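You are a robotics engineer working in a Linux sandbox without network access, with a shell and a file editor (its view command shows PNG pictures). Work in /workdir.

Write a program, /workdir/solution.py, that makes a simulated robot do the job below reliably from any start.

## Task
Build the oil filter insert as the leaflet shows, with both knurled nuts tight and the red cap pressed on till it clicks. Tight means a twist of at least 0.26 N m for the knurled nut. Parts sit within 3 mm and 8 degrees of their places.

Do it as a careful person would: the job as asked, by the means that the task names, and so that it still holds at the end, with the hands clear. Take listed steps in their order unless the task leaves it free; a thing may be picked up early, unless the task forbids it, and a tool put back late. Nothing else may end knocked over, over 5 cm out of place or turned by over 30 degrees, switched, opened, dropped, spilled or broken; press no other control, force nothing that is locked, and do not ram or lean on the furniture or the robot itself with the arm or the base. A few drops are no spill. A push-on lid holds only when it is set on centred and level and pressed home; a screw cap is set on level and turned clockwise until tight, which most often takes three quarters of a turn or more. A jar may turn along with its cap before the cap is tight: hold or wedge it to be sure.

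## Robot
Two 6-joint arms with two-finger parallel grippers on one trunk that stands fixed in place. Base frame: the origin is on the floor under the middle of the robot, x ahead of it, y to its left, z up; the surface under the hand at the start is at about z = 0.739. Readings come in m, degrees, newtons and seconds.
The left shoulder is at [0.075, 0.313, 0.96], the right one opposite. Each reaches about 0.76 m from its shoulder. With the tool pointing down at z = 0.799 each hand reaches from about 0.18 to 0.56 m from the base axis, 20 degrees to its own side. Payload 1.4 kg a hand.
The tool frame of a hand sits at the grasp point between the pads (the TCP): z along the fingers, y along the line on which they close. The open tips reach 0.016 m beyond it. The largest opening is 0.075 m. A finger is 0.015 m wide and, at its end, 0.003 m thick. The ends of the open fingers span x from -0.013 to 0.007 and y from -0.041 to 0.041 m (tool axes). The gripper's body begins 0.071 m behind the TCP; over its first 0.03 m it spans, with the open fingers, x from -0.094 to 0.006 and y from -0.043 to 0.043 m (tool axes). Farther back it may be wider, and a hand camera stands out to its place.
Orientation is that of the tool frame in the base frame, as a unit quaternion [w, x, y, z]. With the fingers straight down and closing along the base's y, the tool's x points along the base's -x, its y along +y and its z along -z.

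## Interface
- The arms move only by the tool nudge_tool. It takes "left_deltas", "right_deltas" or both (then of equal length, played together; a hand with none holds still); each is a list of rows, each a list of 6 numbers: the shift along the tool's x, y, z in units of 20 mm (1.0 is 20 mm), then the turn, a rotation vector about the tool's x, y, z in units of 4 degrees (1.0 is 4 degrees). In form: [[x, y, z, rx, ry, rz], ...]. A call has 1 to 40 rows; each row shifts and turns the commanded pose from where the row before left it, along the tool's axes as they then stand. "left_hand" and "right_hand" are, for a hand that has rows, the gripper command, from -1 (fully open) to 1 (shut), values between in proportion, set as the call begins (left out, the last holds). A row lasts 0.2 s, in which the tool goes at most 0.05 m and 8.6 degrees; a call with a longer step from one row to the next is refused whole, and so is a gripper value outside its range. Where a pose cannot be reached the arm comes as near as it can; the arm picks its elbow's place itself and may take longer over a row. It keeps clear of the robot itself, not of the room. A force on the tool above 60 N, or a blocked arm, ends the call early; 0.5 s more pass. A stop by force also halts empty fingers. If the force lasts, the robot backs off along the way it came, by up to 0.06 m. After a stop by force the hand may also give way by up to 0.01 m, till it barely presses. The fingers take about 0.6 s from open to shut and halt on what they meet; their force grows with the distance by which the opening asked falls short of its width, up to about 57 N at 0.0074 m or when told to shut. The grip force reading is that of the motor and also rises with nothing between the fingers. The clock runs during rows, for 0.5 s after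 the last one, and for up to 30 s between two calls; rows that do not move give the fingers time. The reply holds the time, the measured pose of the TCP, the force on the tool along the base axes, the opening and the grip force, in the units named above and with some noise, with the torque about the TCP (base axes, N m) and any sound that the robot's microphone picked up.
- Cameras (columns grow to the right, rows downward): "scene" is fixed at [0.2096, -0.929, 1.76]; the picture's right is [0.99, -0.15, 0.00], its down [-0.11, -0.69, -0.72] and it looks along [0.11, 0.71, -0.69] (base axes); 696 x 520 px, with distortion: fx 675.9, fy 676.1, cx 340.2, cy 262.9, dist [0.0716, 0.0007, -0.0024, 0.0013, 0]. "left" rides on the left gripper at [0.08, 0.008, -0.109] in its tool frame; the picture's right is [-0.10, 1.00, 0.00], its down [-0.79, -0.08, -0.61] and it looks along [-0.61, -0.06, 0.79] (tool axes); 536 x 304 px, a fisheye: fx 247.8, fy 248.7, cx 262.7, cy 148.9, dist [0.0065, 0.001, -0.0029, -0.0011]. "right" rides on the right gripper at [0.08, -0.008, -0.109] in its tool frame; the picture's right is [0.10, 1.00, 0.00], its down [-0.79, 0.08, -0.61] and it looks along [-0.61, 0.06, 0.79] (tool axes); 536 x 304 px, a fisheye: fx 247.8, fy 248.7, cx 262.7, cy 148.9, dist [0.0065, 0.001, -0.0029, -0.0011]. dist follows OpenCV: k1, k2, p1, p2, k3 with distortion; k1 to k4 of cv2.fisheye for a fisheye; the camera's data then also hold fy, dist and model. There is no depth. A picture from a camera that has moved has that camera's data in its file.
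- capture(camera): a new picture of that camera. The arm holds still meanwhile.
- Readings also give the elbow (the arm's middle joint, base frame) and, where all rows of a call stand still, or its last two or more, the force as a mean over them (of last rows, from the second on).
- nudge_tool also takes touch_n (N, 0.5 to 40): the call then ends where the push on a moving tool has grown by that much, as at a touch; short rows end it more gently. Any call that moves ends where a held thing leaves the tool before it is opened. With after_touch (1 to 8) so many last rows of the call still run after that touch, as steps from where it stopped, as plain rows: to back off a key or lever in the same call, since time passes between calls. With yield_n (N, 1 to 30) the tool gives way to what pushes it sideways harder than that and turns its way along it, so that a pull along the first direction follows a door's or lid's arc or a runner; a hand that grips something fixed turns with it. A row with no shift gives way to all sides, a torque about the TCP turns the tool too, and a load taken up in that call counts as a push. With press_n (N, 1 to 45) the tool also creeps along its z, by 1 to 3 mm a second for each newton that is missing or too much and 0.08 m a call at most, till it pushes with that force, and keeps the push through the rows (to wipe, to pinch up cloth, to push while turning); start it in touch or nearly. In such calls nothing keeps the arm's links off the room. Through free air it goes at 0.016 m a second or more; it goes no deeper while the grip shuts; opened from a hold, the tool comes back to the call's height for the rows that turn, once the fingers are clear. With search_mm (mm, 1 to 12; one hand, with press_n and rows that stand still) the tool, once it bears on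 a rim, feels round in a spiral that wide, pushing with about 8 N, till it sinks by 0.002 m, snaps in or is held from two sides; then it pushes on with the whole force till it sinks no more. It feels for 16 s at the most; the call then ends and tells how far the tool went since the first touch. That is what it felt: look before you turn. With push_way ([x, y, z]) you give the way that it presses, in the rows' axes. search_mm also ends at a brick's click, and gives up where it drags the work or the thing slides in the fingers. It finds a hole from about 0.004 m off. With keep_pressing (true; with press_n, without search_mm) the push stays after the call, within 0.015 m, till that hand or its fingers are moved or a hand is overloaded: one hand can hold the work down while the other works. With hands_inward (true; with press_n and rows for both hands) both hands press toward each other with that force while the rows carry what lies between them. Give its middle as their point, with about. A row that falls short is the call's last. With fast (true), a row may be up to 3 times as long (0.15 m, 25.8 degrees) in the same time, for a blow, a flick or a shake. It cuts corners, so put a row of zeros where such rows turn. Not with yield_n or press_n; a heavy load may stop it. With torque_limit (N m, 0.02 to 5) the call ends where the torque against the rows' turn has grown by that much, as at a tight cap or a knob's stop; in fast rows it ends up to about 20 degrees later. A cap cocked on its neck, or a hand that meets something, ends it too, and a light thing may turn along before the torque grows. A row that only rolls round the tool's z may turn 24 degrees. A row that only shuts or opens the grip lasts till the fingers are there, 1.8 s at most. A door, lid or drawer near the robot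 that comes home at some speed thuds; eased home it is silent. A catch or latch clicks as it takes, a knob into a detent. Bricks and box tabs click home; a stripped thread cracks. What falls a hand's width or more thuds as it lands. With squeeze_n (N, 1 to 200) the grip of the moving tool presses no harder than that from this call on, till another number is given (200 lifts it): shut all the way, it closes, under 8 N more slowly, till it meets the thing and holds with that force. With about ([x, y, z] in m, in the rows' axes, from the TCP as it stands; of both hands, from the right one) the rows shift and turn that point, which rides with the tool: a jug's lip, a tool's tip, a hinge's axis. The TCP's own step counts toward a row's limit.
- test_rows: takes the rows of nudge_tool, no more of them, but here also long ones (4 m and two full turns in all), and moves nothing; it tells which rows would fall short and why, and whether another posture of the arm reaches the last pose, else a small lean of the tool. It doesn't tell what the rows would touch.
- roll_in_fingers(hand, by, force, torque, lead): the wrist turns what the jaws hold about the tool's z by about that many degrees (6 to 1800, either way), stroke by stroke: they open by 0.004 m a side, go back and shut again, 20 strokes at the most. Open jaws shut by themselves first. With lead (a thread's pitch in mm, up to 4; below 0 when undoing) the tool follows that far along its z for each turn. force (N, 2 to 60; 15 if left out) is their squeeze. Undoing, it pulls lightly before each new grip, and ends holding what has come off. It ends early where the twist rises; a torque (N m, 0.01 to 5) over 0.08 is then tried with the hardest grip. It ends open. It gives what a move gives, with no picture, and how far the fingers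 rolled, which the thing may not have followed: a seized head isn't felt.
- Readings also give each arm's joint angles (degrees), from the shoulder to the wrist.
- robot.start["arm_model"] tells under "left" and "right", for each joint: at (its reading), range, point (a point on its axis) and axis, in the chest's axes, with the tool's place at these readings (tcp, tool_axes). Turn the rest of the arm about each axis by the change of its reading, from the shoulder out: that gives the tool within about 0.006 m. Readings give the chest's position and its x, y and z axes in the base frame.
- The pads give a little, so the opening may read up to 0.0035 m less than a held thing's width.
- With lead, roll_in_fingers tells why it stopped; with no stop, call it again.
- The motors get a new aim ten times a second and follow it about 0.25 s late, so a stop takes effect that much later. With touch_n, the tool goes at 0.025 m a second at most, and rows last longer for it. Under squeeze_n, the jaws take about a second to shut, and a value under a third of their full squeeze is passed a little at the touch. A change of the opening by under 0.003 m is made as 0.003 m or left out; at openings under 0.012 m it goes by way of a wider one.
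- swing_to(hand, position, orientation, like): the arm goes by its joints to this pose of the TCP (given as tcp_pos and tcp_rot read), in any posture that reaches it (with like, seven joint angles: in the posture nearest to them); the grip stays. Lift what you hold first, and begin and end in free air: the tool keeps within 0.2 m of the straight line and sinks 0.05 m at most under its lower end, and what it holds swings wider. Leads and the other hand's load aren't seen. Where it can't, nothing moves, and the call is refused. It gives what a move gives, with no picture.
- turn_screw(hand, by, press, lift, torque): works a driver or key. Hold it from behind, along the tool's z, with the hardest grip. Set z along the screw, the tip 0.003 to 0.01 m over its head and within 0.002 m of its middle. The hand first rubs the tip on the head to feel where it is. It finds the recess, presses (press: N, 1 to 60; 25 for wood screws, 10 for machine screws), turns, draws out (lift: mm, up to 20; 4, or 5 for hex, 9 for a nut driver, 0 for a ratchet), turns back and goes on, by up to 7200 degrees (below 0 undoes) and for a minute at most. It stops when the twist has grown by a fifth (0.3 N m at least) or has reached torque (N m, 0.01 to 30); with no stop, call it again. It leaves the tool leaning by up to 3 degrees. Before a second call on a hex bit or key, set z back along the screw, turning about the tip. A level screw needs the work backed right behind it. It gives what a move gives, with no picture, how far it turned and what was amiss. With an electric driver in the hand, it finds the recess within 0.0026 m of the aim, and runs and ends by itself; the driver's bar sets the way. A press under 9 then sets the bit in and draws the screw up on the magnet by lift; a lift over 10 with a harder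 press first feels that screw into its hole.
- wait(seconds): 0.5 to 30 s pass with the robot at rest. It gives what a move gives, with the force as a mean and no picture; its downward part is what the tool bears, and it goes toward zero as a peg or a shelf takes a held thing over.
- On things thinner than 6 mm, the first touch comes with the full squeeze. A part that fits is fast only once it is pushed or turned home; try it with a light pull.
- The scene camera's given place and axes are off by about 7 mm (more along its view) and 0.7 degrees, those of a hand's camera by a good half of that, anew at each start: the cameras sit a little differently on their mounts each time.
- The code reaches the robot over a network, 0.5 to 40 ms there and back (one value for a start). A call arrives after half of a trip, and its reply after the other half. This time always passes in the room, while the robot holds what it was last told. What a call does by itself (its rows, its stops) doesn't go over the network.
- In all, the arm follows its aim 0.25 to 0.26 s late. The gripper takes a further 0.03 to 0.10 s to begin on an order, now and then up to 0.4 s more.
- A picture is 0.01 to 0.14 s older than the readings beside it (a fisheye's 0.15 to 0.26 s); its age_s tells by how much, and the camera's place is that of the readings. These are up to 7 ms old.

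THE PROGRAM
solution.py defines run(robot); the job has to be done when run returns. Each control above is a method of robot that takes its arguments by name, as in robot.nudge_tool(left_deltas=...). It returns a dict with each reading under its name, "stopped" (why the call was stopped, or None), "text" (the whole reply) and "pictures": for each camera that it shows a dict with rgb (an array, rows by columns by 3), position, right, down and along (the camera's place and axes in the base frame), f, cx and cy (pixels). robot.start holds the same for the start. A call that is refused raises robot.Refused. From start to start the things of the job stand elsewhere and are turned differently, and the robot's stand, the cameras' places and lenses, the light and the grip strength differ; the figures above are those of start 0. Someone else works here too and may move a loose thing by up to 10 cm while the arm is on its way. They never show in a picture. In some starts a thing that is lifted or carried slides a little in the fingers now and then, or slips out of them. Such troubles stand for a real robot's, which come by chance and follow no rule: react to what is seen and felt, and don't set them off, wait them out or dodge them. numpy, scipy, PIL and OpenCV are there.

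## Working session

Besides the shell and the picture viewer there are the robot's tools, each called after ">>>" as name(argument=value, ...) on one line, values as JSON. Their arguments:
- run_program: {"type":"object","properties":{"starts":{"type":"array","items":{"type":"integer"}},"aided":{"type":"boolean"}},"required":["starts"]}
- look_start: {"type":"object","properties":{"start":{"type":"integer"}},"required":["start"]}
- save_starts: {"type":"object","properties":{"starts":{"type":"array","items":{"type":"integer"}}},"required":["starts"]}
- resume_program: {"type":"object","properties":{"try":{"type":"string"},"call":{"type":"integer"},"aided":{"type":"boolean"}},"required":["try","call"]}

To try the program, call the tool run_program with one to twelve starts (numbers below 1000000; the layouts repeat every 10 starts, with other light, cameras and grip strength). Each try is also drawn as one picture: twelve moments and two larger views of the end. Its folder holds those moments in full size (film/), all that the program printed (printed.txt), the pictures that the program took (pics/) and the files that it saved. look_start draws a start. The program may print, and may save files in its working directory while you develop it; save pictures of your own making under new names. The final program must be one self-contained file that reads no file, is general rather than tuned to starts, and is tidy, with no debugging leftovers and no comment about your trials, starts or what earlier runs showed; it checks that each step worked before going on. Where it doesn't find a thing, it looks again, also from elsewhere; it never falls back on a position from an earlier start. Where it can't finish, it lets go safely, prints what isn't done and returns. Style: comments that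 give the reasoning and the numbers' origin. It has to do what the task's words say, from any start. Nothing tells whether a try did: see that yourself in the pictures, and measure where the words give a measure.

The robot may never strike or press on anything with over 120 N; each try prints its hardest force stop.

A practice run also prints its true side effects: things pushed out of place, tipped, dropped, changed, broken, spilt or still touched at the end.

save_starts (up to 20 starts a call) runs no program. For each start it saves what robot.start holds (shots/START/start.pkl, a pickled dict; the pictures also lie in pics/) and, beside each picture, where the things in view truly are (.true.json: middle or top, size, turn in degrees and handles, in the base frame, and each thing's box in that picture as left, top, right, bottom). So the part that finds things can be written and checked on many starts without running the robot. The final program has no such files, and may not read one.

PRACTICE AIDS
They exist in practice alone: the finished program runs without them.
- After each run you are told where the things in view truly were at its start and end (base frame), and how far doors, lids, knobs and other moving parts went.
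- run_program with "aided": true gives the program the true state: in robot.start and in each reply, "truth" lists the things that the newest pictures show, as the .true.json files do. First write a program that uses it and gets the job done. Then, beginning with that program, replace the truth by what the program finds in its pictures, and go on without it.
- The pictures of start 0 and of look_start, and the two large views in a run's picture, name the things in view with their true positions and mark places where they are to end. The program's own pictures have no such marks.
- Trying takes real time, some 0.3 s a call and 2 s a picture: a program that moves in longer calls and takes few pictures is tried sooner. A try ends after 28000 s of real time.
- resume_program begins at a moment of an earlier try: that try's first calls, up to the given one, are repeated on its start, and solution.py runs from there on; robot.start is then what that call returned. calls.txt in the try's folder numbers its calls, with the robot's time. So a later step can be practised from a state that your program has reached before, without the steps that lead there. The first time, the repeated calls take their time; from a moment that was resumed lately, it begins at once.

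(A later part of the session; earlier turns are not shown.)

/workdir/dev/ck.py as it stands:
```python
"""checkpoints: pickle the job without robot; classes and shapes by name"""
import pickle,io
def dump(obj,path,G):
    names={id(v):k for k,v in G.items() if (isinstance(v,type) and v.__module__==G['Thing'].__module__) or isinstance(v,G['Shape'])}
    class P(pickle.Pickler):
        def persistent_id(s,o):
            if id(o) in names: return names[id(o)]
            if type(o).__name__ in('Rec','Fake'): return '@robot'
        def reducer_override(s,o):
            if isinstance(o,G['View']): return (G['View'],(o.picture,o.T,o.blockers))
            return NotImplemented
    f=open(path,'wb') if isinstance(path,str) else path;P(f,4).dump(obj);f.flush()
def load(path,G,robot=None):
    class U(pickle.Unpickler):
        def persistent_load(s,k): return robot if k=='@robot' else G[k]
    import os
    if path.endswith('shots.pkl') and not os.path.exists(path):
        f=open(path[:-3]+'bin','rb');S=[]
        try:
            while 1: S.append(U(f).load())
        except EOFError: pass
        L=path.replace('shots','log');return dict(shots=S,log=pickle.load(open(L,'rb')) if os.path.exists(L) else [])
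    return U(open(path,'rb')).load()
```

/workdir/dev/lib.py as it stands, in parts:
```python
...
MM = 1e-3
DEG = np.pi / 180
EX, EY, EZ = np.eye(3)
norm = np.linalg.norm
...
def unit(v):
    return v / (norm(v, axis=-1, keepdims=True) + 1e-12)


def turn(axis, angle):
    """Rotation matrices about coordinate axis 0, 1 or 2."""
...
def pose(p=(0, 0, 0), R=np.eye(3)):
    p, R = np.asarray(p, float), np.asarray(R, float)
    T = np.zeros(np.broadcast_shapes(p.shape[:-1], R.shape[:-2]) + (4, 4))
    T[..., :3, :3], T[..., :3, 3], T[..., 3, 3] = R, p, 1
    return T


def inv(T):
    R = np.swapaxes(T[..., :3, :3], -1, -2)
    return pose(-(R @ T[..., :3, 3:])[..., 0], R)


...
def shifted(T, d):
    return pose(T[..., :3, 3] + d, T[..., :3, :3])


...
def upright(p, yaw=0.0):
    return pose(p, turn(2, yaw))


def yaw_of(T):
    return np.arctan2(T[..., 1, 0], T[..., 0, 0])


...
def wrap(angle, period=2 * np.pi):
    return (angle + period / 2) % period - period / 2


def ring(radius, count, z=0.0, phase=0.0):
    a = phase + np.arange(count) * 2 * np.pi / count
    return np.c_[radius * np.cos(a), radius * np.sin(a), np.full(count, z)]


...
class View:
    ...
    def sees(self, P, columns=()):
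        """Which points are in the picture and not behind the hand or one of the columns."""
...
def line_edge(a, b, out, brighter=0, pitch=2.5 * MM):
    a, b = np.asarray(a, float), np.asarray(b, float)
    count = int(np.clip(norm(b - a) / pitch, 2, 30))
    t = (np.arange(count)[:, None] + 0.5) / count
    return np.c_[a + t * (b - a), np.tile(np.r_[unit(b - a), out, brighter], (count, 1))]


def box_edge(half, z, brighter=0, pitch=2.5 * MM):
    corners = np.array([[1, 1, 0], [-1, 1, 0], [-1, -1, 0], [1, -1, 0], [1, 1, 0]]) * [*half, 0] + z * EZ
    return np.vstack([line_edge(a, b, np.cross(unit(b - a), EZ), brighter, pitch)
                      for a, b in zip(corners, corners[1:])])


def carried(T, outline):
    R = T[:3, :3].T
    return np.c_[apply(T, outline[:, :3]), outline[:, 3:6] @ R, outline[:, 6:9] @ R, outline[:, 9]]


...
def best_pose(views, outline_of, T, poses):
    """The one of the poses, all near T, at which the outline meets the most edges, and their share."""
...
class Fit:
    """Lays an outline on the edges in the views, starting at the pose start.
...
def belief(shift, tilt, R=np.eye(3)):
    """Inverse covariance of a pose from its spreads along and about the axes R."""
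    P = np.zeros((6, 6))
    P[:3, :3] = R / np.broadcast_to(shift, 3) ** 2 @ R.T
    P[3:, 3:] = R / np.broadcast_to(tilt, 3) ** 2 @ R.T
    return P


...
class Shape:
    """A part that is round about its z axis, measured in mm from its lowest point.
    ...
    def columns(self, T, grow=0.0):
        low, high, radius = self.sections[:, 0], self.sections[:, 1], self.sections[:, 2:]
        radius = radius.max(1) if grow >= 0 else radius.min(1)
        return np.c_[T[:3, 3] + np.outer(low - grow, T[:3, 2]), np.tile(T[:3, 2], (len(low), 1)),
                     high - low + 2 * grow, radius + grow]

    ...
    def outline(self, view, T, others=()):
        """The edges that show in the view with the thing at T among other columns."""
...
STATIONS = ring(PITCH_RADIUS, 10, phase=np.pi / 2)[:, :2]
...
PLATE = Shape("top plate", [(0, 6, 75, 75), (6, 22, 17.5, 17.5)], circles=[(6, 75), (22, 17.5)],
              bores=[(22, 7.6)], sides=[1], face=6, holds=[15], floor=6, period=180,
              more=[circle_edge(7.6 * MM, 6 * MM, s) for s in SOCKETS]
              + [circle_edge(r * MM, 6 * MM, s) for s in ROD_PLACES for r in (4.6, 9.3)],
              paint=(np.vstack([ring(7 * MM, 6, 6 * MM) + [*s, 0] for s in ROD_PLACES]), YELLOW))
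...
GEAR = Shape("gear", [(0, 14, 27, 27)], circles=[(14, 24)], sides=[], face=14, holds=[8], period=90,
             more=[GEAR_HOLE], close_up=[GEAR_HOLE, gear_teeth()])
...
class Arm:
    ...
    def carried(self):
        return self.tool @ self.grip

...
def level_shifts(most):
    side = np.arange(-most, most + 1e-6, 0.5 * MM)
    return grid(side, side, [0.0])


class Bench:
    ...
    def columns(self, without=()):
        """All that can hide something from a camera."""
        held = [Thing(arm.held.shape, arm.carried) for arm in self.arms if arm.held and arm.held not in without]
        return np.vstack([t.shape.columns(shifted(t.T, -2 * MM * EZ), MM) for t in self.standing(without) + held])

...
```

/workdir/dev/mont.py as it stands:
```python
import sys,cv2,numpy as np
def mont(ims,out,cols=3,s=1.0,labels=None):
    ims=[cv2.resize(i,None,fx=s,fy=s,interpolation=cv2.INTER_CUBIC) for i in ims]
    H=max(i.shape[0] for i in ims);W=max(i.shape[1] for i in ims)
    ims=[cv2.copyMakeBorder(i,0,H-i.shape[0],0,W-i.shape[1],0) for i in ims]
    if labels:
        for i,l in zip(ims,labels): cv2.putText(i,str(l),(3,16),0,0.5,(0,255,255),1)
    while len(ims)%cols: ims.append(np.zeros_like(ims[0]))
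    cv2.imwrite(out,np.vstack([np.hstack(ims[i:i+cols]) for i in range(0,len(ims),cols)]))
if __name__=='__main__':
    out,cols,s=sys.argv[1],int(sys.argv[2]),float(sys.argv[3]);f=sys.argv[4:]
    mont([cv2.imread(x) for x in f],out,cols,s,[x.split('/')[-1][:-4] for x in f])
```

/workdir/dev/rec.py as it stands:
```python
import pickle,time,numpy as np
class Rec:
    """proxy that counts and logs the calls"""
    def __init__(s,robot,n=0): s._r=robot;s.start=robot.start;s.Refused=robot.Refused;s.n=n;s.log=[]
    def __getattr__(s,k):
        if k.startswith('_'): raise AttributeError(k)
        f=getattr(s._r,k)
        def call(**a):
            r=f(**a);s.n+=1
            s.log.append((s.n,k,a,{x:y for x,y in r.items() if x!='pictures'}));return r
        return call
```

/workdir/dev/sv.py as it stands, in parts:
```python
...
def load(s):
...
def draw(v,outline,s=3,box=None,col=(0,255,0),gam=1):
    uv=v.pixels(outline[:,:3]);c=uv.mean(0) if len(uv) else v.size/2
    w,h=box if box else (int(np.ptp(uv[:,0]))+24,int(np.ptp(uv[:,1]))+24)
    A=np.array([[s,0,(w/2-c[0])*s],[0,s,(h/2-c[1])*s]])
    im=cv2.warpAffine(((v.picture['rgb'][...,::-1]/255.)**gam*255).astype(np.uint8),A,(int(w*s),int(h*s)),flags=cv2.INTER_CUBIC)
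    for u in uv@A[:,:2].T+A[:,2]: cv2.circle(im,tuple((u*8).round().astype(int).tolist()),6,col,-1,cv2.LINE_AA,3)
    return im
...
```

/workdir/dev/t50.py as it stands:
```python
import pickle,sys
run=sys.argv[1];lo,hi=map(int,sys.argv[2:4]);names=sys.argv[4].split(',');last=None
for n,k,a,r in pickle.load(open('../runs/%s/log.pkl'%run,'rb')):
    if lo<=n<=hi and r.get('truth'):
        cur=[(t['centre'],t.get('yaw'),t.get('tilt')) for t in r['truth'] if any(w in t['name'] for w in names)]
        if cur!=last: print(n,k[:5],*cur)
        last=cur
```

View /workdir/tmp/m.png

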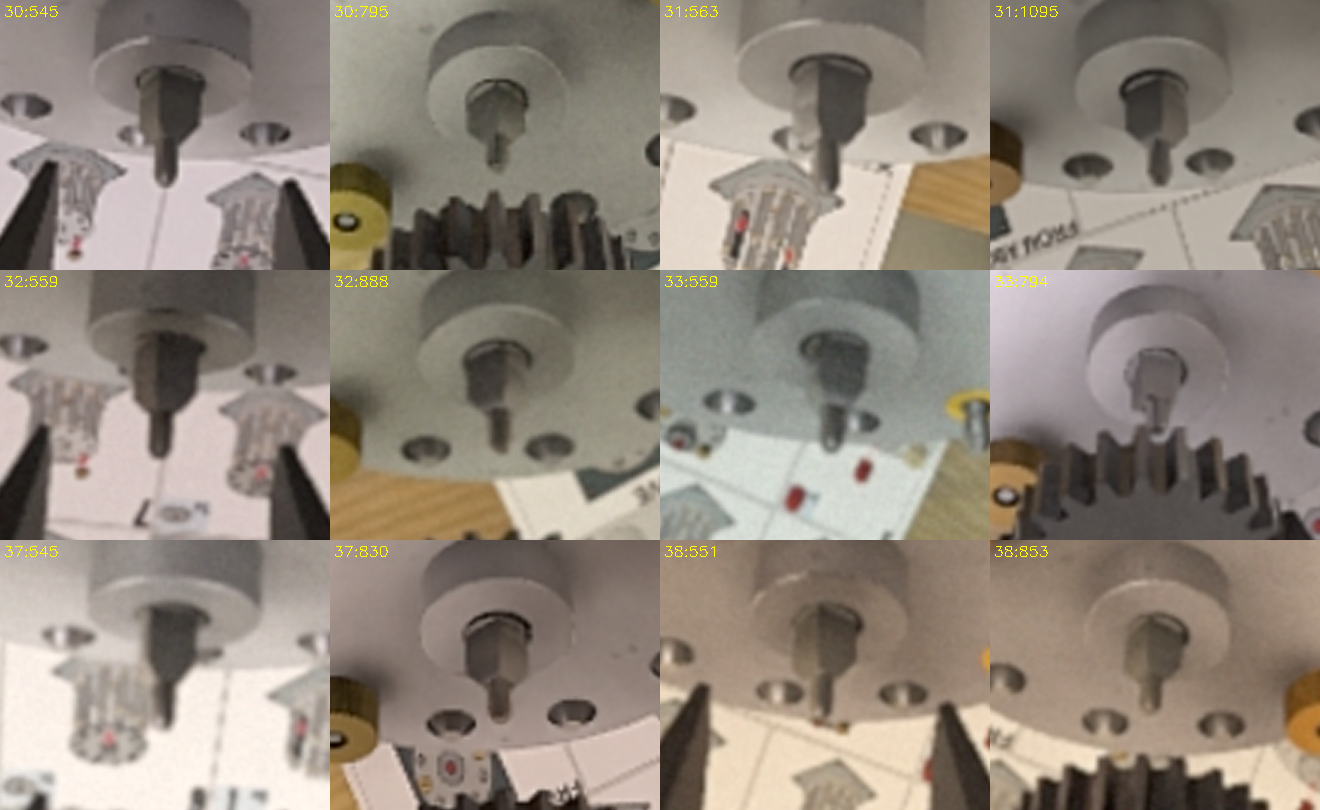

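```bash
cd /workdir/dev; cat >> sv.py <<'E'
def world_of(SH):
    P=[t['centre'] for x in SH[len(SH)//3:] for t in x['truth'] or [] if 'filter c' in t['name'] and not t.get('tilt')]
    B=[t['centre'] for x in SH[6:] for t in x['truth'] or [] if 'bronze bush' in t['name']];c=np.median(B,0)
    P=np.unique(P,axis=0);P=P[abs(norm((P-c)[:,:2],axis=1)-.06)<.003];P=P[abs(P[:,2]-c[2]-.05)<.002];a=np.arctan2(*(P-c)[:,[1,0]].T)
    yaw=np.angle(np.exp(10j*(a-np.pi/2)).mean())/10;k=np.round((a-np.pi/2-yaw)/(36*DEG)).astype(int)%10
    o=(P[:,:2]-STATIONS[k]@turn(2,yaw)[:2,:2].T).mean(0);return inv(upright([*o,P[:,2].mean()-.0875],yaw))
E
cat > t57.py <<'E'
from sv import *
import sys
if not os.path.exists('../tmp/sq.pkl'):
    out=[]
    for run in ['032_start28']+['033_start3%d'%i for i in(0,1,2,3,7,8)]:
        SH=ck.load('../runs/%s/shots.pkl'%run,vars(lib))['shots'];W=world_of(SH)
        held=lambda x,S:x['k'] is not None and x['things'][x['k']][0] is S and norm(x['things'][x['k']][1][:2,3])<.02
        i=max(i for i,x in enumerate(SH) if held(x,PLATE))
        for x in [SH[i+1]]+[x for x in SH if held(x,GEAR)][:5]:
            t=[t for t in x['truth'] if 'shaft' in t['name']][0]
            out.append((run[-2:]+':%d'%x['n'],x['view'],x['things'][x['k']] if x['k'] is not None else None,wrap(t['yaw']+yaw_of(W)/DEG,90)))
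    ck.dump(out,'../tmp/sq.pkl',vars(lib))
D=ck.load('../tmp/sq.pkl',vars(lib))
def make(h,lo,hi):
    c=ring(h*2**.5*MM,4,phase=np.pi/4)
    return Shape('square',[(lo,hi,h,h),(14.5,24,2.5,2.5)],sides=[1],circles=[(-.5,17.5)],period=90,more=[box_edge((h*MM,h*MM),lo*MM,0,MM)]+[line_edge(p+lo*MM*EZ,p+hi*MM*EZ,unit(p),0,.5*MM) for p in c])
for h,lo,hi in eval(sys.argv[1]):
    S=make(h,lo,hi);E=[];ims=[];sup=[]
    for name,v,held,yaw in D:
        col=held[0].columns(held[1],MM) if held else ()
        o=lambda v,T:S.outline(v,T,col);T0=pose(.1625*EZ);prior=belief([1.5*MM,1.5*MM,.7*MM],[2e-3,2e-3,8*DEG])
        T1=best_pose([v],o,T0,shifted(T0,level_shifts(3*MM)))[0]
        f=max((Fit([v],o,T1@upright((0,0,0),y*DEG),prior,windows=(3,2,1.5,1.5)) for y in range(0,90,10)),key=lambda f:f.support*f.count)
        E.append(wrap(yaw_of(f.T)/DEG-yaw,90));sup.append(f.support);ims.append(draw(v,o(v,f.T),3,(70,70)))
    print(h,lo,hi,np.round(E).astype(int),np.round(np.array(sup)*100).astype(int),np.mean(sup))
mont(ims,'../tmp/m.png',7,labels=[d[0] for d in D])
E
python3 t57.py "[(4.5,1.5,11),(5,1.5,11),(5.3,1.5,11),(5,0.5,11),(5,2.5,11),(5,1.5,13),(5,1.5,11)]"
```

```text
4.5 1.5 11 [ -5 -23  -2  35  -2 -27   0 -17  21 -26  11  -4 -26   6  43  26  34 -17  24] [50 58 59 52 60 68 70 60 59 52 57 61 63 69 53 63 56 55 51] 0.5865386616199626
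5 1.5 11 [ -1   0   1 -26  32  -2  -1   0  -4  -1   0   8 -12   3 -33  13   1   0  -1] [69 71 70 58 67 79 83 72 67 56 70 62 67 78 62 70 71 71 65] 0.6884309538826917
5.3 1.5 11 [  0   1   3 -17   3  -1  -3   1   1   0  -7   8 -13   1 -33  13  -9   2 -39] [69 70 70 66 74 70 85 73 69 60 68 63 70 79 63 73 71 76 65] 0.7034306168107616
5 0.5 11 [ -1  -1   0   0  31  -1  -2   0  -4  -1  19   8 -12   2 -34  13   0   0  -1] [69 72 74 63 67 74 77 73 68 62 62 63 67 77 61 68 68 74 68] 0.6868138986809742
5 2.5 11 [ -1 -36   0 -27  31  -2  -1   1  -4  -1  19  -3 -12   3 -34   3   1  -1 -26] [66 62 70 55 67 74 80 73 60 58 62 67 67 78 62 69 70 70 65] 0.6706441921413422
5 1.5 13 [ -1   0   1   9   2  -2  -1   0  -3   0  -3  -3 -12   3 -34  13   0  -1  -1] [69 71 70 60 71 80 84 71 69 55 65 64 63 74 58 67 74 69 68] 0.6850032123493276
5 1.5 11 [ -1   0   1 -26  32  -2  -1   0  -4  -1   0   8 -12   3 -33  13   1   0  -1] [69 71 70 58 67 79 83 72 67 56 70 62 67 78 62 70 71 71 65] 0.6884309538826917
```

View /workdir/tmp/m.png

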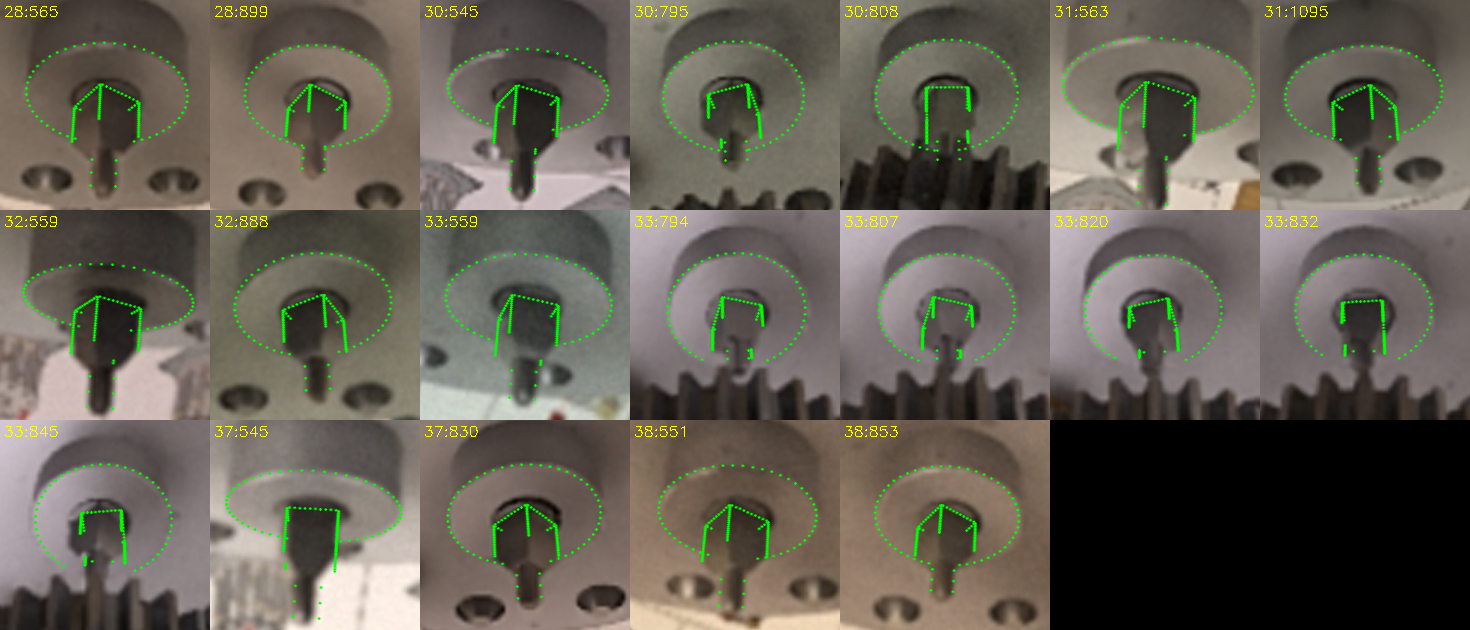

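```bash
cd /workdir/dev; cat > t58.py <<'E'
from sv import *
import sys
D=ck.load('../tmp/sq.pkl',vars(lib))
def faces(levels):
    E=[]
    for (z0,a),(z1,b) in zip(levels,levels[1:]):
        c=np.array([[a,-a,z0],[a,a,z0],[b,b,z1],[b,-b,z1]])*MM;out=unit(np.array([z1-z0,0,a-b]))
        E+=[line_edge(c[k-1],c[k],out,0,.7*MM) for k in range(3)]
    return np.vstack([carried(upright((0,0,0),y*DEG),np.vstack(E)) for y in(0,90,180,270)])
PIN=Shape('pin',[(1,11,4.5,4.5),(15,24,2.5,2.5)],sides=[1],circles=[(-.5,17.5)])
for lv in eval(sys.argv[1]):
    F=faces(lv);E=[];ims=[];sup=[];M=[]
    for name,v,held,yaw in D:
        col=held[0].columns(held[1],MM) if held else np.zeros((0,8))
        def o(v,T):
            e=carried(T,F);e=e[((v.eye-e[:,:3])*e[:,6:9]).sum(1)>0];return e[v.sees(e[:,:3],np.vstack([col,PIN.columns(T)[1:]]))]
        T0=pose(.1625*EZ);o0=lambda v,T:PIN.outline(v,T,col)
        T1=Fit([v],o0,T0,belief([1.5*MM,1.5*MM,.7*MM],2e-3),best_pose([v],o0,T0,shifted(T0,level_shifts(3*MM)))[0]).T
        prior=belief([.3*MM,.3*MM,.1*MM],[2e-3,2e-3,3*DEG])
        fs=[Fit([v],o,T1@upright((0,0,0),y*DEG),prior,windows=(2,1.5)) for y in range(0,90,6)]
        f=max(fs,key=lambda f:f.support);e=lambda f:wrap(yaw_of(f.T)/DEG-yaw,90)
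        M.append(max([f.support for f in fs if abs(e(f))<5]+[0])-max(f.support for f in fs if abs(e(f))>7))
        E.append(e(f));sup.append(f.support);ims.append(draw(v,o(v,f.T),5,(40,44)))
    print(lv,np.round(E).astype(int),np.round(np.array(M)*100).astype(int),'%.3f'%np.mean(sup))
mont(ims,'../tmp/m.png',7,labels=[d[0] for d in D])
E
python3 t58.py "[[(a,h),(b,h),(b+t,r)] for a,b,t,h,r in [(1.5,11,4,5,2.5),(.5,11,4,5,2.5),(1,12,3,5,2.5),(1,12,3,5,3),(1,12,4,5,2.5),(1,13,3,5,2.5),(1,12,4,5.2,2.5),(1,12,4,4.8,2.5)]]"
```

```text
[(1.5, 5), (11, 5), (15, 2.5)] [-1 -1 -1 -3  2 -1 -2 -1 -5 -3  0 -6  3  5  1  3  0  0  1] [26 32 26 17 13 26 30 28 24 16 16  9  5 16 14  6 22 28 22] 0.666
[(0.5, 5), (11, 5), (15, 2.5)] [ 0  0  1 -3  3 -1 -2  0 -3 -2  0 -6  4  3  2  2  0  0  1] [10 29 32 23 15 27 25 31 29 21 13  9 10 20  6  8 20 25 28] 0.671
[(1, 5), (12, 5), (15, 2.5)] [ 0  1  0 -2  2  0 -1  0 -1  0  1 -3  2  4  0  2 -1  1  1] [27 28 32 17 14 32 25 32 27 16 21 14 11 20 22 10 12 26 27] 0.687
[(1, 5), (12, 5), (15, 3)] [ 0  2  0 -3  1 -2 -2  1 -1  0  1 -4  4  4  0  2 -1  0  1] [23 24 34 13 15 20 25 31 24 12 18 16  5 20  9 10  8 23 26] 0.667
[(1, 5), (12, 5), (16, 2.5)] [ 0  1  0 -3  2 -3 -1  1 -3  0  1 -6  3  4  3  3 -2  0  1] [20 24 28 11 12 23 28 31 26 12 20 13 13 22  8 10 17 26 23] 0.670
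[(1, 5), (13, 5), (16, 2.5)] [-1 -2 -1 -2  1 -3 -2  0  0  1  1 -3  3  5  2 15  0 -1  0] [17 10 28 19  6 27 18 22 27  2 25 15  1 21 12 -3 16 16 22] 0.645
[(1, 5.2), (12, 5.2), (16, 2.5)] [ 0  1  1 -3  4 -2 -5  0 -1 -1  4 -3  4  4  1  3 -2  1  3] [12 23 36 12 11 17 16 26 28 13 23 15 12 22  9  5  4 18 26] 0.665
[(1, 4.8), (12, 4.8), (16, 2.5)] [ 1 -1  2 -2 -1 -3  0  0 -4  0 -2 -3  5  4  2  1 -4 -1  1] [19 27 27 19 10 26 24 31 25 16  7  8 13  6 17 13 25 28 23] 0.663
```

```bash
cd /workdir/dev; python3 t50.py 033_start37 880 1700 bush,shaft,plate | head; for s in 032_start28 033_start3{1,2,3,7,8}; do echo "= $s"; grep -E '^[0-9]+ (press|cap)' ../runs/$s/log.txt | head -4 | sed -E 's/ (at|grip) [-0-9.,]+( [0-9]+)?( B)?//g; s/  +/ /g' | cut -c1-700; done; cat main_a.py
```

```text
880 nudge ([0.523, 0.093, 0.781], 79.0, 0) ([0.524, 0.094, 0.859], -90.0, 1) ([0.524, 0.094, 0.895], 96.0, 0)
= 032_start28
912 cap r 30/8 seen 0.3,0.3,0.3 95 hover 0.6,-0.8,9.2 end 0.8,0.8,0.7 askew 0.11 seen 0.1,-0.1,0.2 87
938 press right 30 seen 0.3,-0.5,0.2 87 3 -1.3,-0.7,-0.2 5 -1.5,-0.8,-0.9 7 -1.7,-1.0,-1.5 9 -2.0,-1.2,-2.1 11 -2.2,-1.1,-2.7 13 -3.9,-2.2,-4.0 15 -4.1,-2.4,-4.8 17 -4.7,-2.8,-5.4 TROUBLE 956 the cap did not click
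1006 press right 30 seen -0.2,-0.8,0.2 90 3 -0.7,0.8,-0.2 5 -0.8,1.0,-0.9 7 -1.0,0.8,-1.4 9 -1.3,0.6,-2.2 11 -1.6,0.3,-2.8 13 -2.3,0.0,-3.6 15 -3.2,-0.3,-4.7 17 -4.0,-0.7,-5.7 19 -3.1,-0.3,-6.9 snap 21 -3.9,-0.9,-8.6 snap 23 -4.7,-1.1,-9.9 snap
= 033_start31
1108 cap l 40/8 seen -0.2,0.4,-0.4 95 hover 0.7,0.1,16.2 end 0.7,-0.6,0.8 askew 0.13 seen 1.6,-0.2,0.1 96
1134 press left 40 seen 1.5,-0.1,0.2 87 3 1.1,-0.8,2.4 [2.1,-1.8 90] 5 1.6,-1.0,3.1 7 2.3,-1.3,3.8 9 2.8,-1.4,4.6 11 2.9,-1.4,5.0 [1.8,-1.6 90] 13 2.7,-1.3,5.2 15 3.3,-1.6,5.7 17 3.6,-1.8,6.3 19 3.9,-2.0,6.9 [1.5,-1.4 90] 21 3.4,-1.9,5.6 23 3.9,-2.1,6.4 25 3.9,-3.1,7.1 TROUBLE 1162 the cap did not click
1211 press left 40 seen 0.9,0.1,0.0 85 3 2.1,-1.5,1.9 [2.4,-1.7 88] 5 2.5,-1.4,2.8 7 3.6,-1.6,3.5 9 3.6,-1.7,4.2 11 3.9,-1.8,4.7 [2.2,-1.5 86] 13 3.6,-1.8,4.7 15 4.0,-1.9,5.4 17 4.5,-2.3,6.3 TROUBLE 1234 the cap did not click
1283 press left 40 seen 0.3,0.4,0.2 88 3 -1.1,-0.8,2.3 [-0.9,-1.0 83] 5 -1.1,-1.3,2.8 7 -1.4,-1.3,3.5 9 -1.2,-1.8,4.3 11 -0.6,-2.1,4.8 [-2.2,-0.6 76] 13 -1.2,-1.9,4.9 15 -1.2,-2.1,5.4 17 -1.0,-2.1,5.6 19 -0.7,-2.4,6.0 [-3.3,0.8 73] 21 -1.2,-2.1,4.7 23 -0.8,-2.4,5.0 25 -0.5,-2.9,5.9 27 -0.3,-2.8,2.7 [-3.3,0.8 74] 29 -0.3,-2.9,1.4 31 0.5,-3.5,2.0 TROUBLE 1316 the left arm was stopped in row 6 (left hand): the arm was blocked (hand on something outside); the commanded pose is now the measured one
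= 033_start32
900 cap l 35/8 seen -0.1,0.6,-0.1 85 hover -0.2,-0.3,11.6 end 0.3,-0.5,0.9 askew 0.19 seen 0.4,0.4,0.4 87
926 press left 35 seen -0.2,-0.0,0.3 89 3 -0.8,0.1,1.7 [-1.2,-0.2 85] 5 -1.3,0.0,2.1 7 -1.7,0.1,2.0 9 -1.6,-0.7,2.8 11 -0.8,-0.7,3.5 [-2.6,0.9 77] 13 0.3,-1.2,3.6 snap 15 0.1,-1.0,4.1 snap 17 0.4,-0.8,4.8 snap 19 0.7,-1.0,5.5 snap [-1.7,0.2 92] 21 -0.2,-0.6,4.2 snap 23 0.3,-0.7,4.9 snap 25 0.4,-0.9,5.5 snap 27 0.3,-0.8,1.8 snap [-1.6,0.2 93]
= 033_start33
857 cap l 15/8 seen 0.7,1.5,0.1 84 hover -0.4,0.0,11.6 end 0.5,-0.1,0.3 askew 0.30 seen 0.6,0.3,-0.2 92
884 press left 10 seen 0.6,0.3,-0.3 92 3 -1.0,0.2,-0.3 [-1.3,-0.4 79] 5 -0.2,-0.2,-0.4 snap 7 -0.0,-0.3,-0.0 snap 9 0.1,-0.4,0.4 snap 11 0.1,-0.4,0.7 snap [-0.4,-0.6 92] 13 0.2,-0.5,1.1 snap 15 0.2,-0.6,1.4 snap 17 0.2,-0.7,1.6 snap 19 0.1,-0.7,2.0 snap [-0.4,-0.6 90] 21 0.2,-0.7,2.4 snap 23 0.4,-0.8,2.7 snap 25 -0.0,-0.7,2.8 snap 27 -0.9,-0.2,2.1 snap [-0.3,-0.6 90]
= 033_start37
842 cap l 25/8 seen -0.3,0.4,-0.3 93 hover 0.3,-0.5,14.6 end 1.0,0.1,1.1 askew 0.17 seen 0.7,-0.5,-0.0 91
868 press left 25 seen 0.7,-0.6,0.2 91 3 0.8,0.2,0.7 [0.5,0.1 88] TROUBLE 880 the left arm was stopped in row 5 (left hand): the force on the tool passed its limit N (the readings are from after the stop); the commanded pose is now the measured one
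= 033_start38
866 cap l 30/8 seen -0.0,0.5,0.1 94 hover -0.5,-0.3,12.1 end 0.7,-0.4,0.4 askew 0.26 seen 0.0,-1.6,0.1 88
893 press right 30 seen -0.0,-1.1,-0.1 87 3 1.0,-1.0,1.6 [1.7,-0.0 84] 5 1.5,-0.6,2.3 7 1.9,-0.5,2.7 9 2.1,-0.1,3.3 11 2.6,0.2,3.6 [1.4,-0.2 82] 13 2.5,0.1,4.0 15 2.4,0.4,4.3 17 2.4,0.5,4.8 19 2.6,0.8,5.3 [1.3,-0.4 83] 21 2.7,0.7,5.5 23 2.0,0.1,4.1 25 1.3,-0.2,3.8 27 1.6,-0.1,2.3 [0.4,-1.0 64] 29 1.8,0.0,-0.0 31 2.0,0.2,0.5 33 2.3,0.5,0.8 35 3.2,1.1,1.3 snap [1.0,-0.6 86]
PRESS=26
def TIP(arm,force):
    if force%8!=3: return ''
    b=JOB[0];cap=b.seats[-1];v=arm.look();t=Thing(CAP,upright(point(arm.tool,FINGERTIP)-CAP.height*EZ));th=b.things;b.things=b.fixed
    f=b.locate(t,[v],level_shifts(7*MM),[2*MM,2*MM,.2*MM]);b.things=th
    return '[%.1f,%.1f %d]'%(*(t.place-f.T[:3,3])[:2]*1e3,f.support*100)
def TIP(arm,force,f=TIP):
    try: return f(arm,force)
    except Exception as e: return repr(e)
```

```bash
cd /workdir/dev; cat > t59.py <<'E'
import pickle,sys,numpy as np
run=sys.argv[1];lo,hi=map(int,sys.argv[2:4]);p0=None
for n,k,a,r in pickle.load(open('../runs/%s/log.pkl'%run,'rb')):
    if lo<=n<=hi and k[:5]=='nudge':
        s='left' if 'left_deltas' in a else 'right';c=[t for t in r.get('truth') or [] if 'retaining' in t['name']][0]
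        p=np.array(r[s+'_tcp_pos'])*1e3;p0=p if p0 is None else p0
        print(n,np.round(r[s+'_ft_force']).astype(int),(p-p0).round(1),c['centre'],c.get('tilt'),r.get('heard') or '',end=' | ' if n%2 else '\n')
E
python3 t59.py 033_start38 901 930; echo; echo; python3 t59.py 033_start31 1292 1317; echo; echo; python3 t59.py 033_start32 934 946;echo; echo; python3 t59.py 033_start33 892 898;echo; echo; python3 t59.py 032_start28 1014 1026; grep -n "astray =" ../runs/032_start28/solution.py
```

```text
901 [3 1 1] [0. 0. 0.] [0.51, 0.001, 0.925] 0  | 902 [2 1 1] [ 1.9 -1.7 -0.2] [0.51, 0.001, 0.925] 0 
903 [-2  0  1] [ 0.9 -2.3 -1.4] [0.509, 0.001, 0.925] 0  | 906 [0 0 4] [ 0.8 -1.9 -1.8] [0.509, 0.001, 0.925] 0 
907 [2 1 7] [ 0.9 -2.5 -2.6] [0.509, 0.001, 0.925] 0  | 908 [-1  0  8] [ 0.9 -2.9 -3.1] [0.509, 0.001, 0.925] 0 
909 [-2 -2 10] [ 0.5 -2.2 -3.8] [0.509, 0.001, 0.925] 1  | 912 [-1 -1 12] [-0.1 -2.5 -4.5] [0.509, 0.001, 0.925] 1 
913 [ 0  1 14] [-0.4 -2.9 -5.3] [0.509, 0.001, 0.925] 1  | 914 [ 0  1 15] [-1.4 -2.5 -5.9] [0.509, 0.001, 0.925] 1 
915 [-1  0 17] [-1.1 -3.4 -6.5] [0.509, 0.001, 0.925] 1  | 918 [-2 -1 18] [-1.2 -4.1 -7.3] [0.509, 0.001, 0.924] 2 
919 [-2 -1 19] [-2.2 -4.6 -9.6] [0.509, 0.001, 0.924] 3  | 920 [-2 -1 21] [ -3.3  -5.1 -10.8] [0.509, 0.001, 0.924] 9 
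921 [-2 -1 22] [ -3.6  -4.9 -13.3] [0.509, 0.001, 0.924] 9  | 924 [-1  1 26] [ -4.2  -4.7 -16.7] [0.509, 0.001, 0.924] 9 
925 [-1 -1 27] [ -4.4  -4.8 -17.2] [0.509, 0.001, 0.924] 8  | 926 [-3 -1 27] [ -4.2  -5.2 -17.9] [0.509, 0.001, 0.924] 8 
927 [-2 -1 28] [ -4.   -4.6 -18.5] [0.509, 0.001, 0.923] 4 snap | 930 [2 1 0] [-0.2 -3.2 -1.8] [0.509, 0.001, 0.924] 0 


1292 [ 0  0 -1] [0. 0. 0.] [0.587, 0.0, 0.92] 0 
1293 [ 3 -2  4] [-1.4  0.3 -1.2] [0.587, 0.0, 0.92] 0  | 1296 [-2  1  3] [-1.9  0.5 -2.2] [0.587, 0.0, 0.92] 1 
1297 [-3  1  6] [-2.8  0.5 -3. ] [0.587, 0.0, 0.921] 5  | 1298 [-3  0  7] [-3.3  0.5 -3.6] [0.587, 0.0, 0.921] 7 
1299 [ 1  0 12] [-3.4  0.6 -4.7] [0.587, 0.0, 0.921] 7  | 1302 [-1  1 12] [-4.6  0.9 -6. ] [0.587, 0.0, 0.921] 7 
1303 [ 1  0 13] [-4.9  1.6 -7. ] [0.587, 0.0, 0.921] 8  | 1304 [-2  0 16] [-5.6  1.4 -8.1] [0.587, 0.0, 0.92] 10 
1305 [-2  1 17] [-5.6  2.  -9.2] [0.586, 0.0, 0.92] 11  | 1308 [-2  2 17] [ -6.9   2.  -11.8] [0.586, 0.0, 0.92] 11 
1309 [-2  2 20] [ -7.    2.6 -13. ] [0.586, 0.0, 0.92] 11  | 1310 [-3  2 21] [ -7.1   2.6 -13.6] [0.586, 0.0, 0.92] 11 
1311 [ 0  2 23] [ -7.9   2.2 -18. ] [0.586, 0.0, 0.92] 12  | 1314 [ 0  0 25] [ -8.2   2.8 -20.6] [0.586, 0.0, 0.92] 12 
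1315 [ 0  1 27] [ -8.2   2.3 -21.5] [0.586, 0.0, 0.92] 11  | 1316 [-13   8  -2] [ 1.8 -3.3  1.1] [0.587, 0.0, 0.92] 0 
1317 [-3  2  1] [-0.2 -2.4 -1.3] [0.587, 0.0, 0.92] 1  | 

934 [ 3 -1  1] [0. 0. 0.] [0.563, 0.068, 0.919] 0 
935 [ 3 -2  4] [-1.7  1.5 -1. ] [0.563, 0.068, 0.919] 1  | 938 [-2  1  3] [-2.9  1.5 -1.8] [0.562, 0.068, 0.919] 6 
939 [-8  5  4] [-3.9  1.8 -3.1] [0.562, 0.068, 0.919] 10  | 940 [-1  0  8] [-3.6  2.4 -3.4] [0.562, 0.068, 0.919] 10 
941 [-1  0  9] [-3.8  2.3 -3.9] [0.562, 0.068, 0.918] 9  | 944 [ 0  0 12] [-3.5  1.9 -5.1] [0.563, 0.068, 0.918] 2 snap
945 [ 2  0 14] [-4.4  2.  -5.8] [0.563, 0.068, 0.918] 2  | 946 [-1  0 14] [-4.7  2.4 -6.3] [0.563, 0.068, 0.918] 2 


892 [ 3 -1  3] [0. 0. 0.] [0.47, 0.142, 0.917] 0 
893 [0 0 4] [-1.2  0.8 -1.4] [0.469, 0.143, 0.916] 6  | 896 [ 1 -1  6] [-0.5  0.8 -2.1] [0.47, 0.143, 0.916] 2 snap
897 [1 1 8] [-0.7  0.1 -2.3] [0.47, 0.143, 0.916] 1  | 898 [ 1 -1  9] [-0.4  1.  -2.6] [0.47, 0.143, 0.916] 1 


1014 [3 3 1] [0. 0. 0.] [0.51, 0.002, 0.925] 0 
1015 [3 1 3] [-0.8 -1.2 -1. ] [0.509, 0.001, 0.925] 0  | 1016 [ 0 -1  4] [-0.8 -1.  -1.7] [0.509, 0.001, 0.925] 0 
1017 [1 1 7] [-1.  -1.1 -2.2] [0.509, 0.001, 0.925] 1  | 1018 [0 1 8] [-1.2 -1.4 -2.9] [0.509, 0.001, 0.925] 1 
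1019 [-2 -2  9] [-1.6 -1.6 -3.5] [0.509, 0.001, 0.925] 1  | 1020 [-1 -2 10] [-2.6 -1.3 -4.4] [0.509, 0.001, 0.925] 1 
1021 [ 0  0 13] [-3.4 -1.7 -5.4] [0.509, 0.001, 0.924] 5  | 1022 [ 0  0 16] [-3.7 -2.5 -6.4] [0.509, 0.001, 0.924] 7 
1023 [ 0 -1 17] [-2.8 -2.1 -7.6] [0.51, 0.001, 0.923] 0 snap | 1024 [ 1  1 19] [-3.8 -2.2 -9.3] [0.51, 0.001, 0.923] 0 
1025 [-1 -1 19] [ -4.6  -2.3 -10.6] [0.51, 0.001, 0.923] 0  | 1026 [-4 -2 -1] [-1.8 -2.2 -0.6] [0.51, 0.001, 0.923] 0 
```

```bash
cd /workdir/runs; for s in 10 11 12 14 15 17 18; do echo "= $s"; grep -A3 -E ' cap' 022_start$s/log.txt | tail -5 | cut -c1-330; done; cd ../dev; cat > t60.py <<'E'
from sv import *
import sys
for run in sys.argv[1:]:
    L=ck.load('../runs/%s/shots.pkl'%run,vars(lib))['log'];print('\n=',run);p0=None
    for n,k,a,r in L[-45:]:
        if k[:5]=='nudge':
            s='left' if 'left_deltas' in a else 'right';c=[t for t in r.get('truth') or [] if 'retaining' in t['name']]
            if not(.012<r[s+'_width']<.02 and r[s+'_ft_force'][2]>3) and p0 is None: continue
            p=np.array(r[s+'_tcp_pos'])*1e3;p0=p if p0 is None else p0
            print('%.0fN %.1f w%.1f'%(r[s+'_ft_force'][2],(p-p0)[2],r[s+'_width']*1e3),c and c[0].get('tilt'),r.get('heard') or '',end='| ')
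E
python3 t60.py 022_start1{0,1,2,4,7,8} 2>&1 | cut -c1-600
```

```text
= 10
943 cap l 20/19 seen 1.4,0.2,0.1 86 at 0.1,-0.7,-0.3 grip -0.0,-0.3,0.0 72 regrip -0.3,0.0,0.3 72 False hover 0.2,0.1,9.9 home 0.1,-0.5,0.4 click 15 snap [-1.3, 0.8, 12.5] [ -1.2   0.1 175.1] pressed -0.2,-0.8,-1.4 sprang -0.9,0.6,-0.5
= 11
1086 cap l 40/17 seen -0.6,0.1,-0.4 94 at -0.7,-0.2,-1.8 grip -0.3,-0.3,0.2 80 regrip -0.2,-0.0,0.2 83 False hover 0.0,-0.1,14.4 home 0.5,0.4,0.8 click 18 snap [-2.3, 0.9, 16.4] [ -3.2   1.6 169.9] pressed -0.7,-0.1,-2.0 sprang -0.9,0.5,-0.4
= 12
825 cap l 35/18 seen -0.6,0.1,-0.1 89 at 0.5,0.0,0.4 grip -1.0,-0.3,-1.9 47 regrip 0.5,-0.3,2.6 92 False hover 0.8,0.5,14.6 caught 2.7,-0.9,7.9 spun -0.8,0.5,0.3 home 0.8,-0.5,0.5 click 42 None [-0.8, -1.0, 9.5] [ -1.1   0.5 176.1] pressed 53.4,-29.8,197.7 sprang 0.2,0.2,5.5
= 14
1257 cap l 25/19 seen 1.0,-0.5,0.2 91 at 0.3,-0.3,-0.2 grip -0.6,-0.2,0.4 87 regrip -0.1,-0.2,-0.1 88 False hover 0.4,0.8,12.8 home -0.1,-0.2,0.6 click 24 snap [-0.8, 1.9, 21.5] [ -5.1   1.6 170.2] pressed -0.9,-1.4,-1.7 sprang -1.1,0.7,-1.7
= 15
= 17
1172 cap l 25/19 seen -0.3,0.4,-0.1 96 at 0.6,-0.1,0.1 grip -0.4,-0.2,0.3 88 regrip -0.2,-0.1,0.2 91 False hover 0.1,0.6,10.4 home -0.0,-0.5,0.9 click 9 snap [0.0, -1.0, 8.0] [ -1.    0.1 175.5] pressed -0.4,-0.2,-1.7 sprang -1.3,0.7,-1.8
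= 18
931 cap l 30/18 seen 0.9,-1.3,0.2 91 at -0.5,-0.6,0.2 grip -0.4,-0.3,-0.2 83 regrip -0.1,-0.0,-0.1 94 False hover 0.2,-0.1,12.9 home -0.3,0.0,0.7 click 21 snap [-2.4, 1.7, 17.9] [ -3.3   2.2 172.1] pressed 0.1,0.1,-1.6 sprang -0.4,0.9,-0.3

= 022_start10
6N 0.0 w16.9 1 | 8N -0.5 w16.9 1 | 11N -0.9 w16.9 1 | 12N -2.1 w16.9 1 snap| 1N -0.2 w16.9 1 | -0N -0.3 w16.9 1 | 3N -0.8 w16.9 1 | 0N -0.2 w16.9 1 | -0N -0.6 w27.1 0 | 0N 40.6 w27.1 0 | 
= 022_start11
5N 0.0 w17.0 1 | 8N -1.6 w17.0 1 | 11N -3.2 w17.0 1 | 12N -4.4 w17.0 1 | 16N -6.6 w17.0 0 snap| -3N 0.7 w17.0 0 | 0N 1.2 w17.0 1 | 4N -0.5 w17.0 1 | -1N 0.8 w17.0 1 | 2N 0.4 w26.7 0 | -1N 41.8 w27.0 0 | 
= 022_start12
6N 0.0 w17.0 1 | 7N -0.8 w17.0 1 | 10N -1.7 w17.0 1 | 14N -2.6 w17.0 1 | 18N -3.4 w17.0 1 | 20N -5.9 w17.0 1 | 21N -6.7 w17.0 1 | 24N -12.7 w17.0 1 | 26N -13.0 w17.0 1 | 30N -13.6 w17.0 1 | 2N 0.7 w17.0 0 | 5N -0.4 w17.0 1 | 10N -1.0 w17.0 1 | -7N 249.6 w17.0 41 | 1N 228.0 w17.0 40 | 0N 190.2 w17.0 33 | -1N 220.3 w17.0 39 | -0N 225.8 w27.0 164 thud, thud| 2N 244.9 w27.0 164 | 
= 022_start14
6N 0.0 w16.6 1 | 10N -0.5 w16.6 1 | 12N -1.1 w16.6 1 | 15N -2.0 w16.6 1 | 18N -2.7 w16.6 1 | 19N -3.5 w16.6 1 | 22N -6.6 w16.6 1 snap| 1N 0.3 w16.6 1 | -2N 0.3 w16.6 1 | 4N -0.5 w16.6 1 | 1N 0.3 w16.6 1 | 1N -1.4 w26.7 0 | 1N 40.1 w26.7 0 | 
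= 022_start17
6N 0.0 w17.0 1 | 8N -1.4 w17.0 1 snap| -2N 0.5 w17.0 1 | -1N 0.5 w17.0 1 | 2N -0.5 w17.0 1 | 1N 0.4 w17.0 1 | 0N -1.4 w26.9 0 | 1N 43.7 w26.9 0 | 
= 022_start18
7N 0.0 w16.8 2 | 7N -0.6 w16.8 1 | 11N -1.3 w16.8 2 | 13N -2.4 w16.8 2 | 18N -3.2 w16.8 1 | 18N -4.7 w16.8 2 snap| 0N 0.3 w16.8 1 | -1N 0.3 w16.8 2 | 5N -0.5 w16.8 2 | 0N 0.4 w16.8 2 | 1N 0.1 w26.7 0 | 0N 42.2 w26.7 0 | 
```

```bash
cd /workdir/dev; cat > t61.py <<'E'
from sv import *
L=ck.load('../runs/022_start12/shots.pkl',vars(lib))['log']
for n,k,a,r in L[-48:-8]:
    if k[:5]=='nudge':
        s='left';T=r.get('truth') or []
        print(n,np.round(r[s+'_ft_force']),np.round(np.array(r[s+'_tcp_pos'])*1e3,1),[(t['centre'][2],t['tilt']) for t in T if any(w in t['name'] for w in('retaining','gear','shaft','top pl'))],r.get('heard') or '',(r['stopped'] or '')[:60])
E
python3 t61.py
```

```text
823 [-3.  1. -2.] [560.4  67.7 961.1] [(0.839, 0), (0.884, 0), (0.903, 0), (0.74, 0)]  
826 [-1.  0.  0.] [579.6 215.4 796.4] [(0.839, 0), (0.884, 0), (0.903, 0), (0.74, 0)]  
829 [0. 0. 1.] [579.  219.1 765.4] [(0.839, 0), (0.884, 0), (0.903, 0), (0.74, 0)]  
830 [-0.  1.  2.] [577.4 218.4 753.5] [(0.839, 0), (0.884, 0), (0.903, 0), (0.74, 0)]  
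831 [0. 0. 2.] [579.3 216.8 749.9] [(0.839, 0), (0.884, 0), (0.903, 0), (0.74, 0)]  
832 [0. 0. 0.] [579.7 216.9 749.5] [(0.839, 0), (0.884, 0), (0.903, 0), (0.74, 0)]  
833 [ 1. -0.  0.] [579.7 216.9 749.5] [(0.839, 0), (0.884, 0), (0.903, 0), (0.74, 0)]  
834 [ 0. -1. -2.] [580.1 216.4 760.8] [(0.839, 0), (0.884, 0), (0.903, 0), (0.751, 0)]  
837 [-2.  1. -1.] [560.4  73.  948.7] [(0.839, 0), (0.884, 0), (0.903, 0), (0.94, 3)]  
840 [-1.  1.  0.] [559.1  67.1 947.6] [(0.839, 0), (0.884, 0), (0.903, 0), (0.938, 1)]  
841 [-2. -0. -1.] [560.   70.1 941.4] [(0.839, 0), (0.884, 0), (0.903, 0), (0.932, 1)]  
842 [-8.  3. -4.] [561.3  69.9 942.6] [(0.839, 0), (0.884, 0), (0.903, 0), (0.933, 1)]  
843 [-0. -1. -1.] [561.8  70.6 943.1] [(0.839, 0), (0.884, 0), (0.903, 0), (0.933, 0)]  
844 [ 0. -0.  0.] [561.7  68.3 937.6] [(0.839, 0), (0.884, 0), (0.903, 0), (0.928, 0)]  
845 [ 1. -0.  1.] [562.6  67.2 936.3] [(0.839, 0), (0.884, 0), (0.903, 0), (0.927, 0)]  
846 [-1.  0. -0.] [561.6  67.7 936. ] [(0.839, 0), (0.884, 0), (0.903, 0), (0.926, 0)]  
847 [-0.  0. -0.] [559.4  68.6 929.5] [(0.839, 0), (0.884, 0), (0.903, 0), (0.919, 2)]  
848 [ 1. -2.  2.] [560.5  70.4 929.1] [(0.839, 0), (0.884, 0), (0.903, 0), (0.919, 2)]  
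849 [ 2. -1.  1.] [561.8  69.7 929. ] [(0.839, 0), (0.884, 0), (0.903, 0), (0.919, 1)]  
850 [ 0. -1.  6.] [559.9  70.6 927.6] [(0.839, 0), (0.884, 0), (0.903, 0), (0.919, 1)]  
851 [-3.  1.  7.] [559.4  70.4 926.8] [(0.839, 0), (0.884, 0), (0.903, 0), (0.919, 1)]  
852 [-2.  1. 10.] [558.7  71.1 925.9] [(0.839, 0), (0.884, 0), (0.903, 0), (0.919, 1)]  
853 [-2.  0. 14.] [558.3  72.1 925. ] [(0.839, 0), (0.884, 0), (0.903, 0), (0.919, 1)]  
854 [-0. -0. 18.] [557.3  70.9 924.2] [(0.839, 0), (0.884, 0), (0.903, 0), (0.919, 1)]  
855 [-1.  2. 20.] [556.3  72.6 921.7] [(0.839, 0), (0.884, 0), (0.903, 0), (0.919, 1)]  
856 [-0.  0. 21.] [555.9  73.1 920.9] [(0.839, 0), (0.884, 0), (0.903, 0), (0.919, 1)]  
857 [-1.  0. 24.] [554.9  73.4 914.9] [(0.839, 0), (0.884, 0), (0.903, 0), (0.919, 1)]  
858 [-2.  1. 26.] [554.3  73.  914.6] [(0.839, 0), (0.884, 0), (0.903, 0), (0.919, 1)]  
859 [-0. -0. 30.] [554.5  73.6 914. ] [(0.839, 0), (0.884, 0), (0.903, 0), (0.919, 1)]  
860 [-2.  1.  2.] [561.5  68.7 928.3] [(0.839, 0), (0.884, 0), (0.903, 0), (0.919, 0)]  stopped in row 7 (left hand): the arm was blocked; the comma
861 [0. 0. 5.] [560.1  69.9 927.2] [(0.839, 0), (0.884, 0), (0.903, 0), (0.919, 1)]  
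862 [-1. -1. 10.] [559.8  70.3 926.6] [(0.839, 0), (0.884, 0), (0.903, 0), (0.919, 1)]  
```

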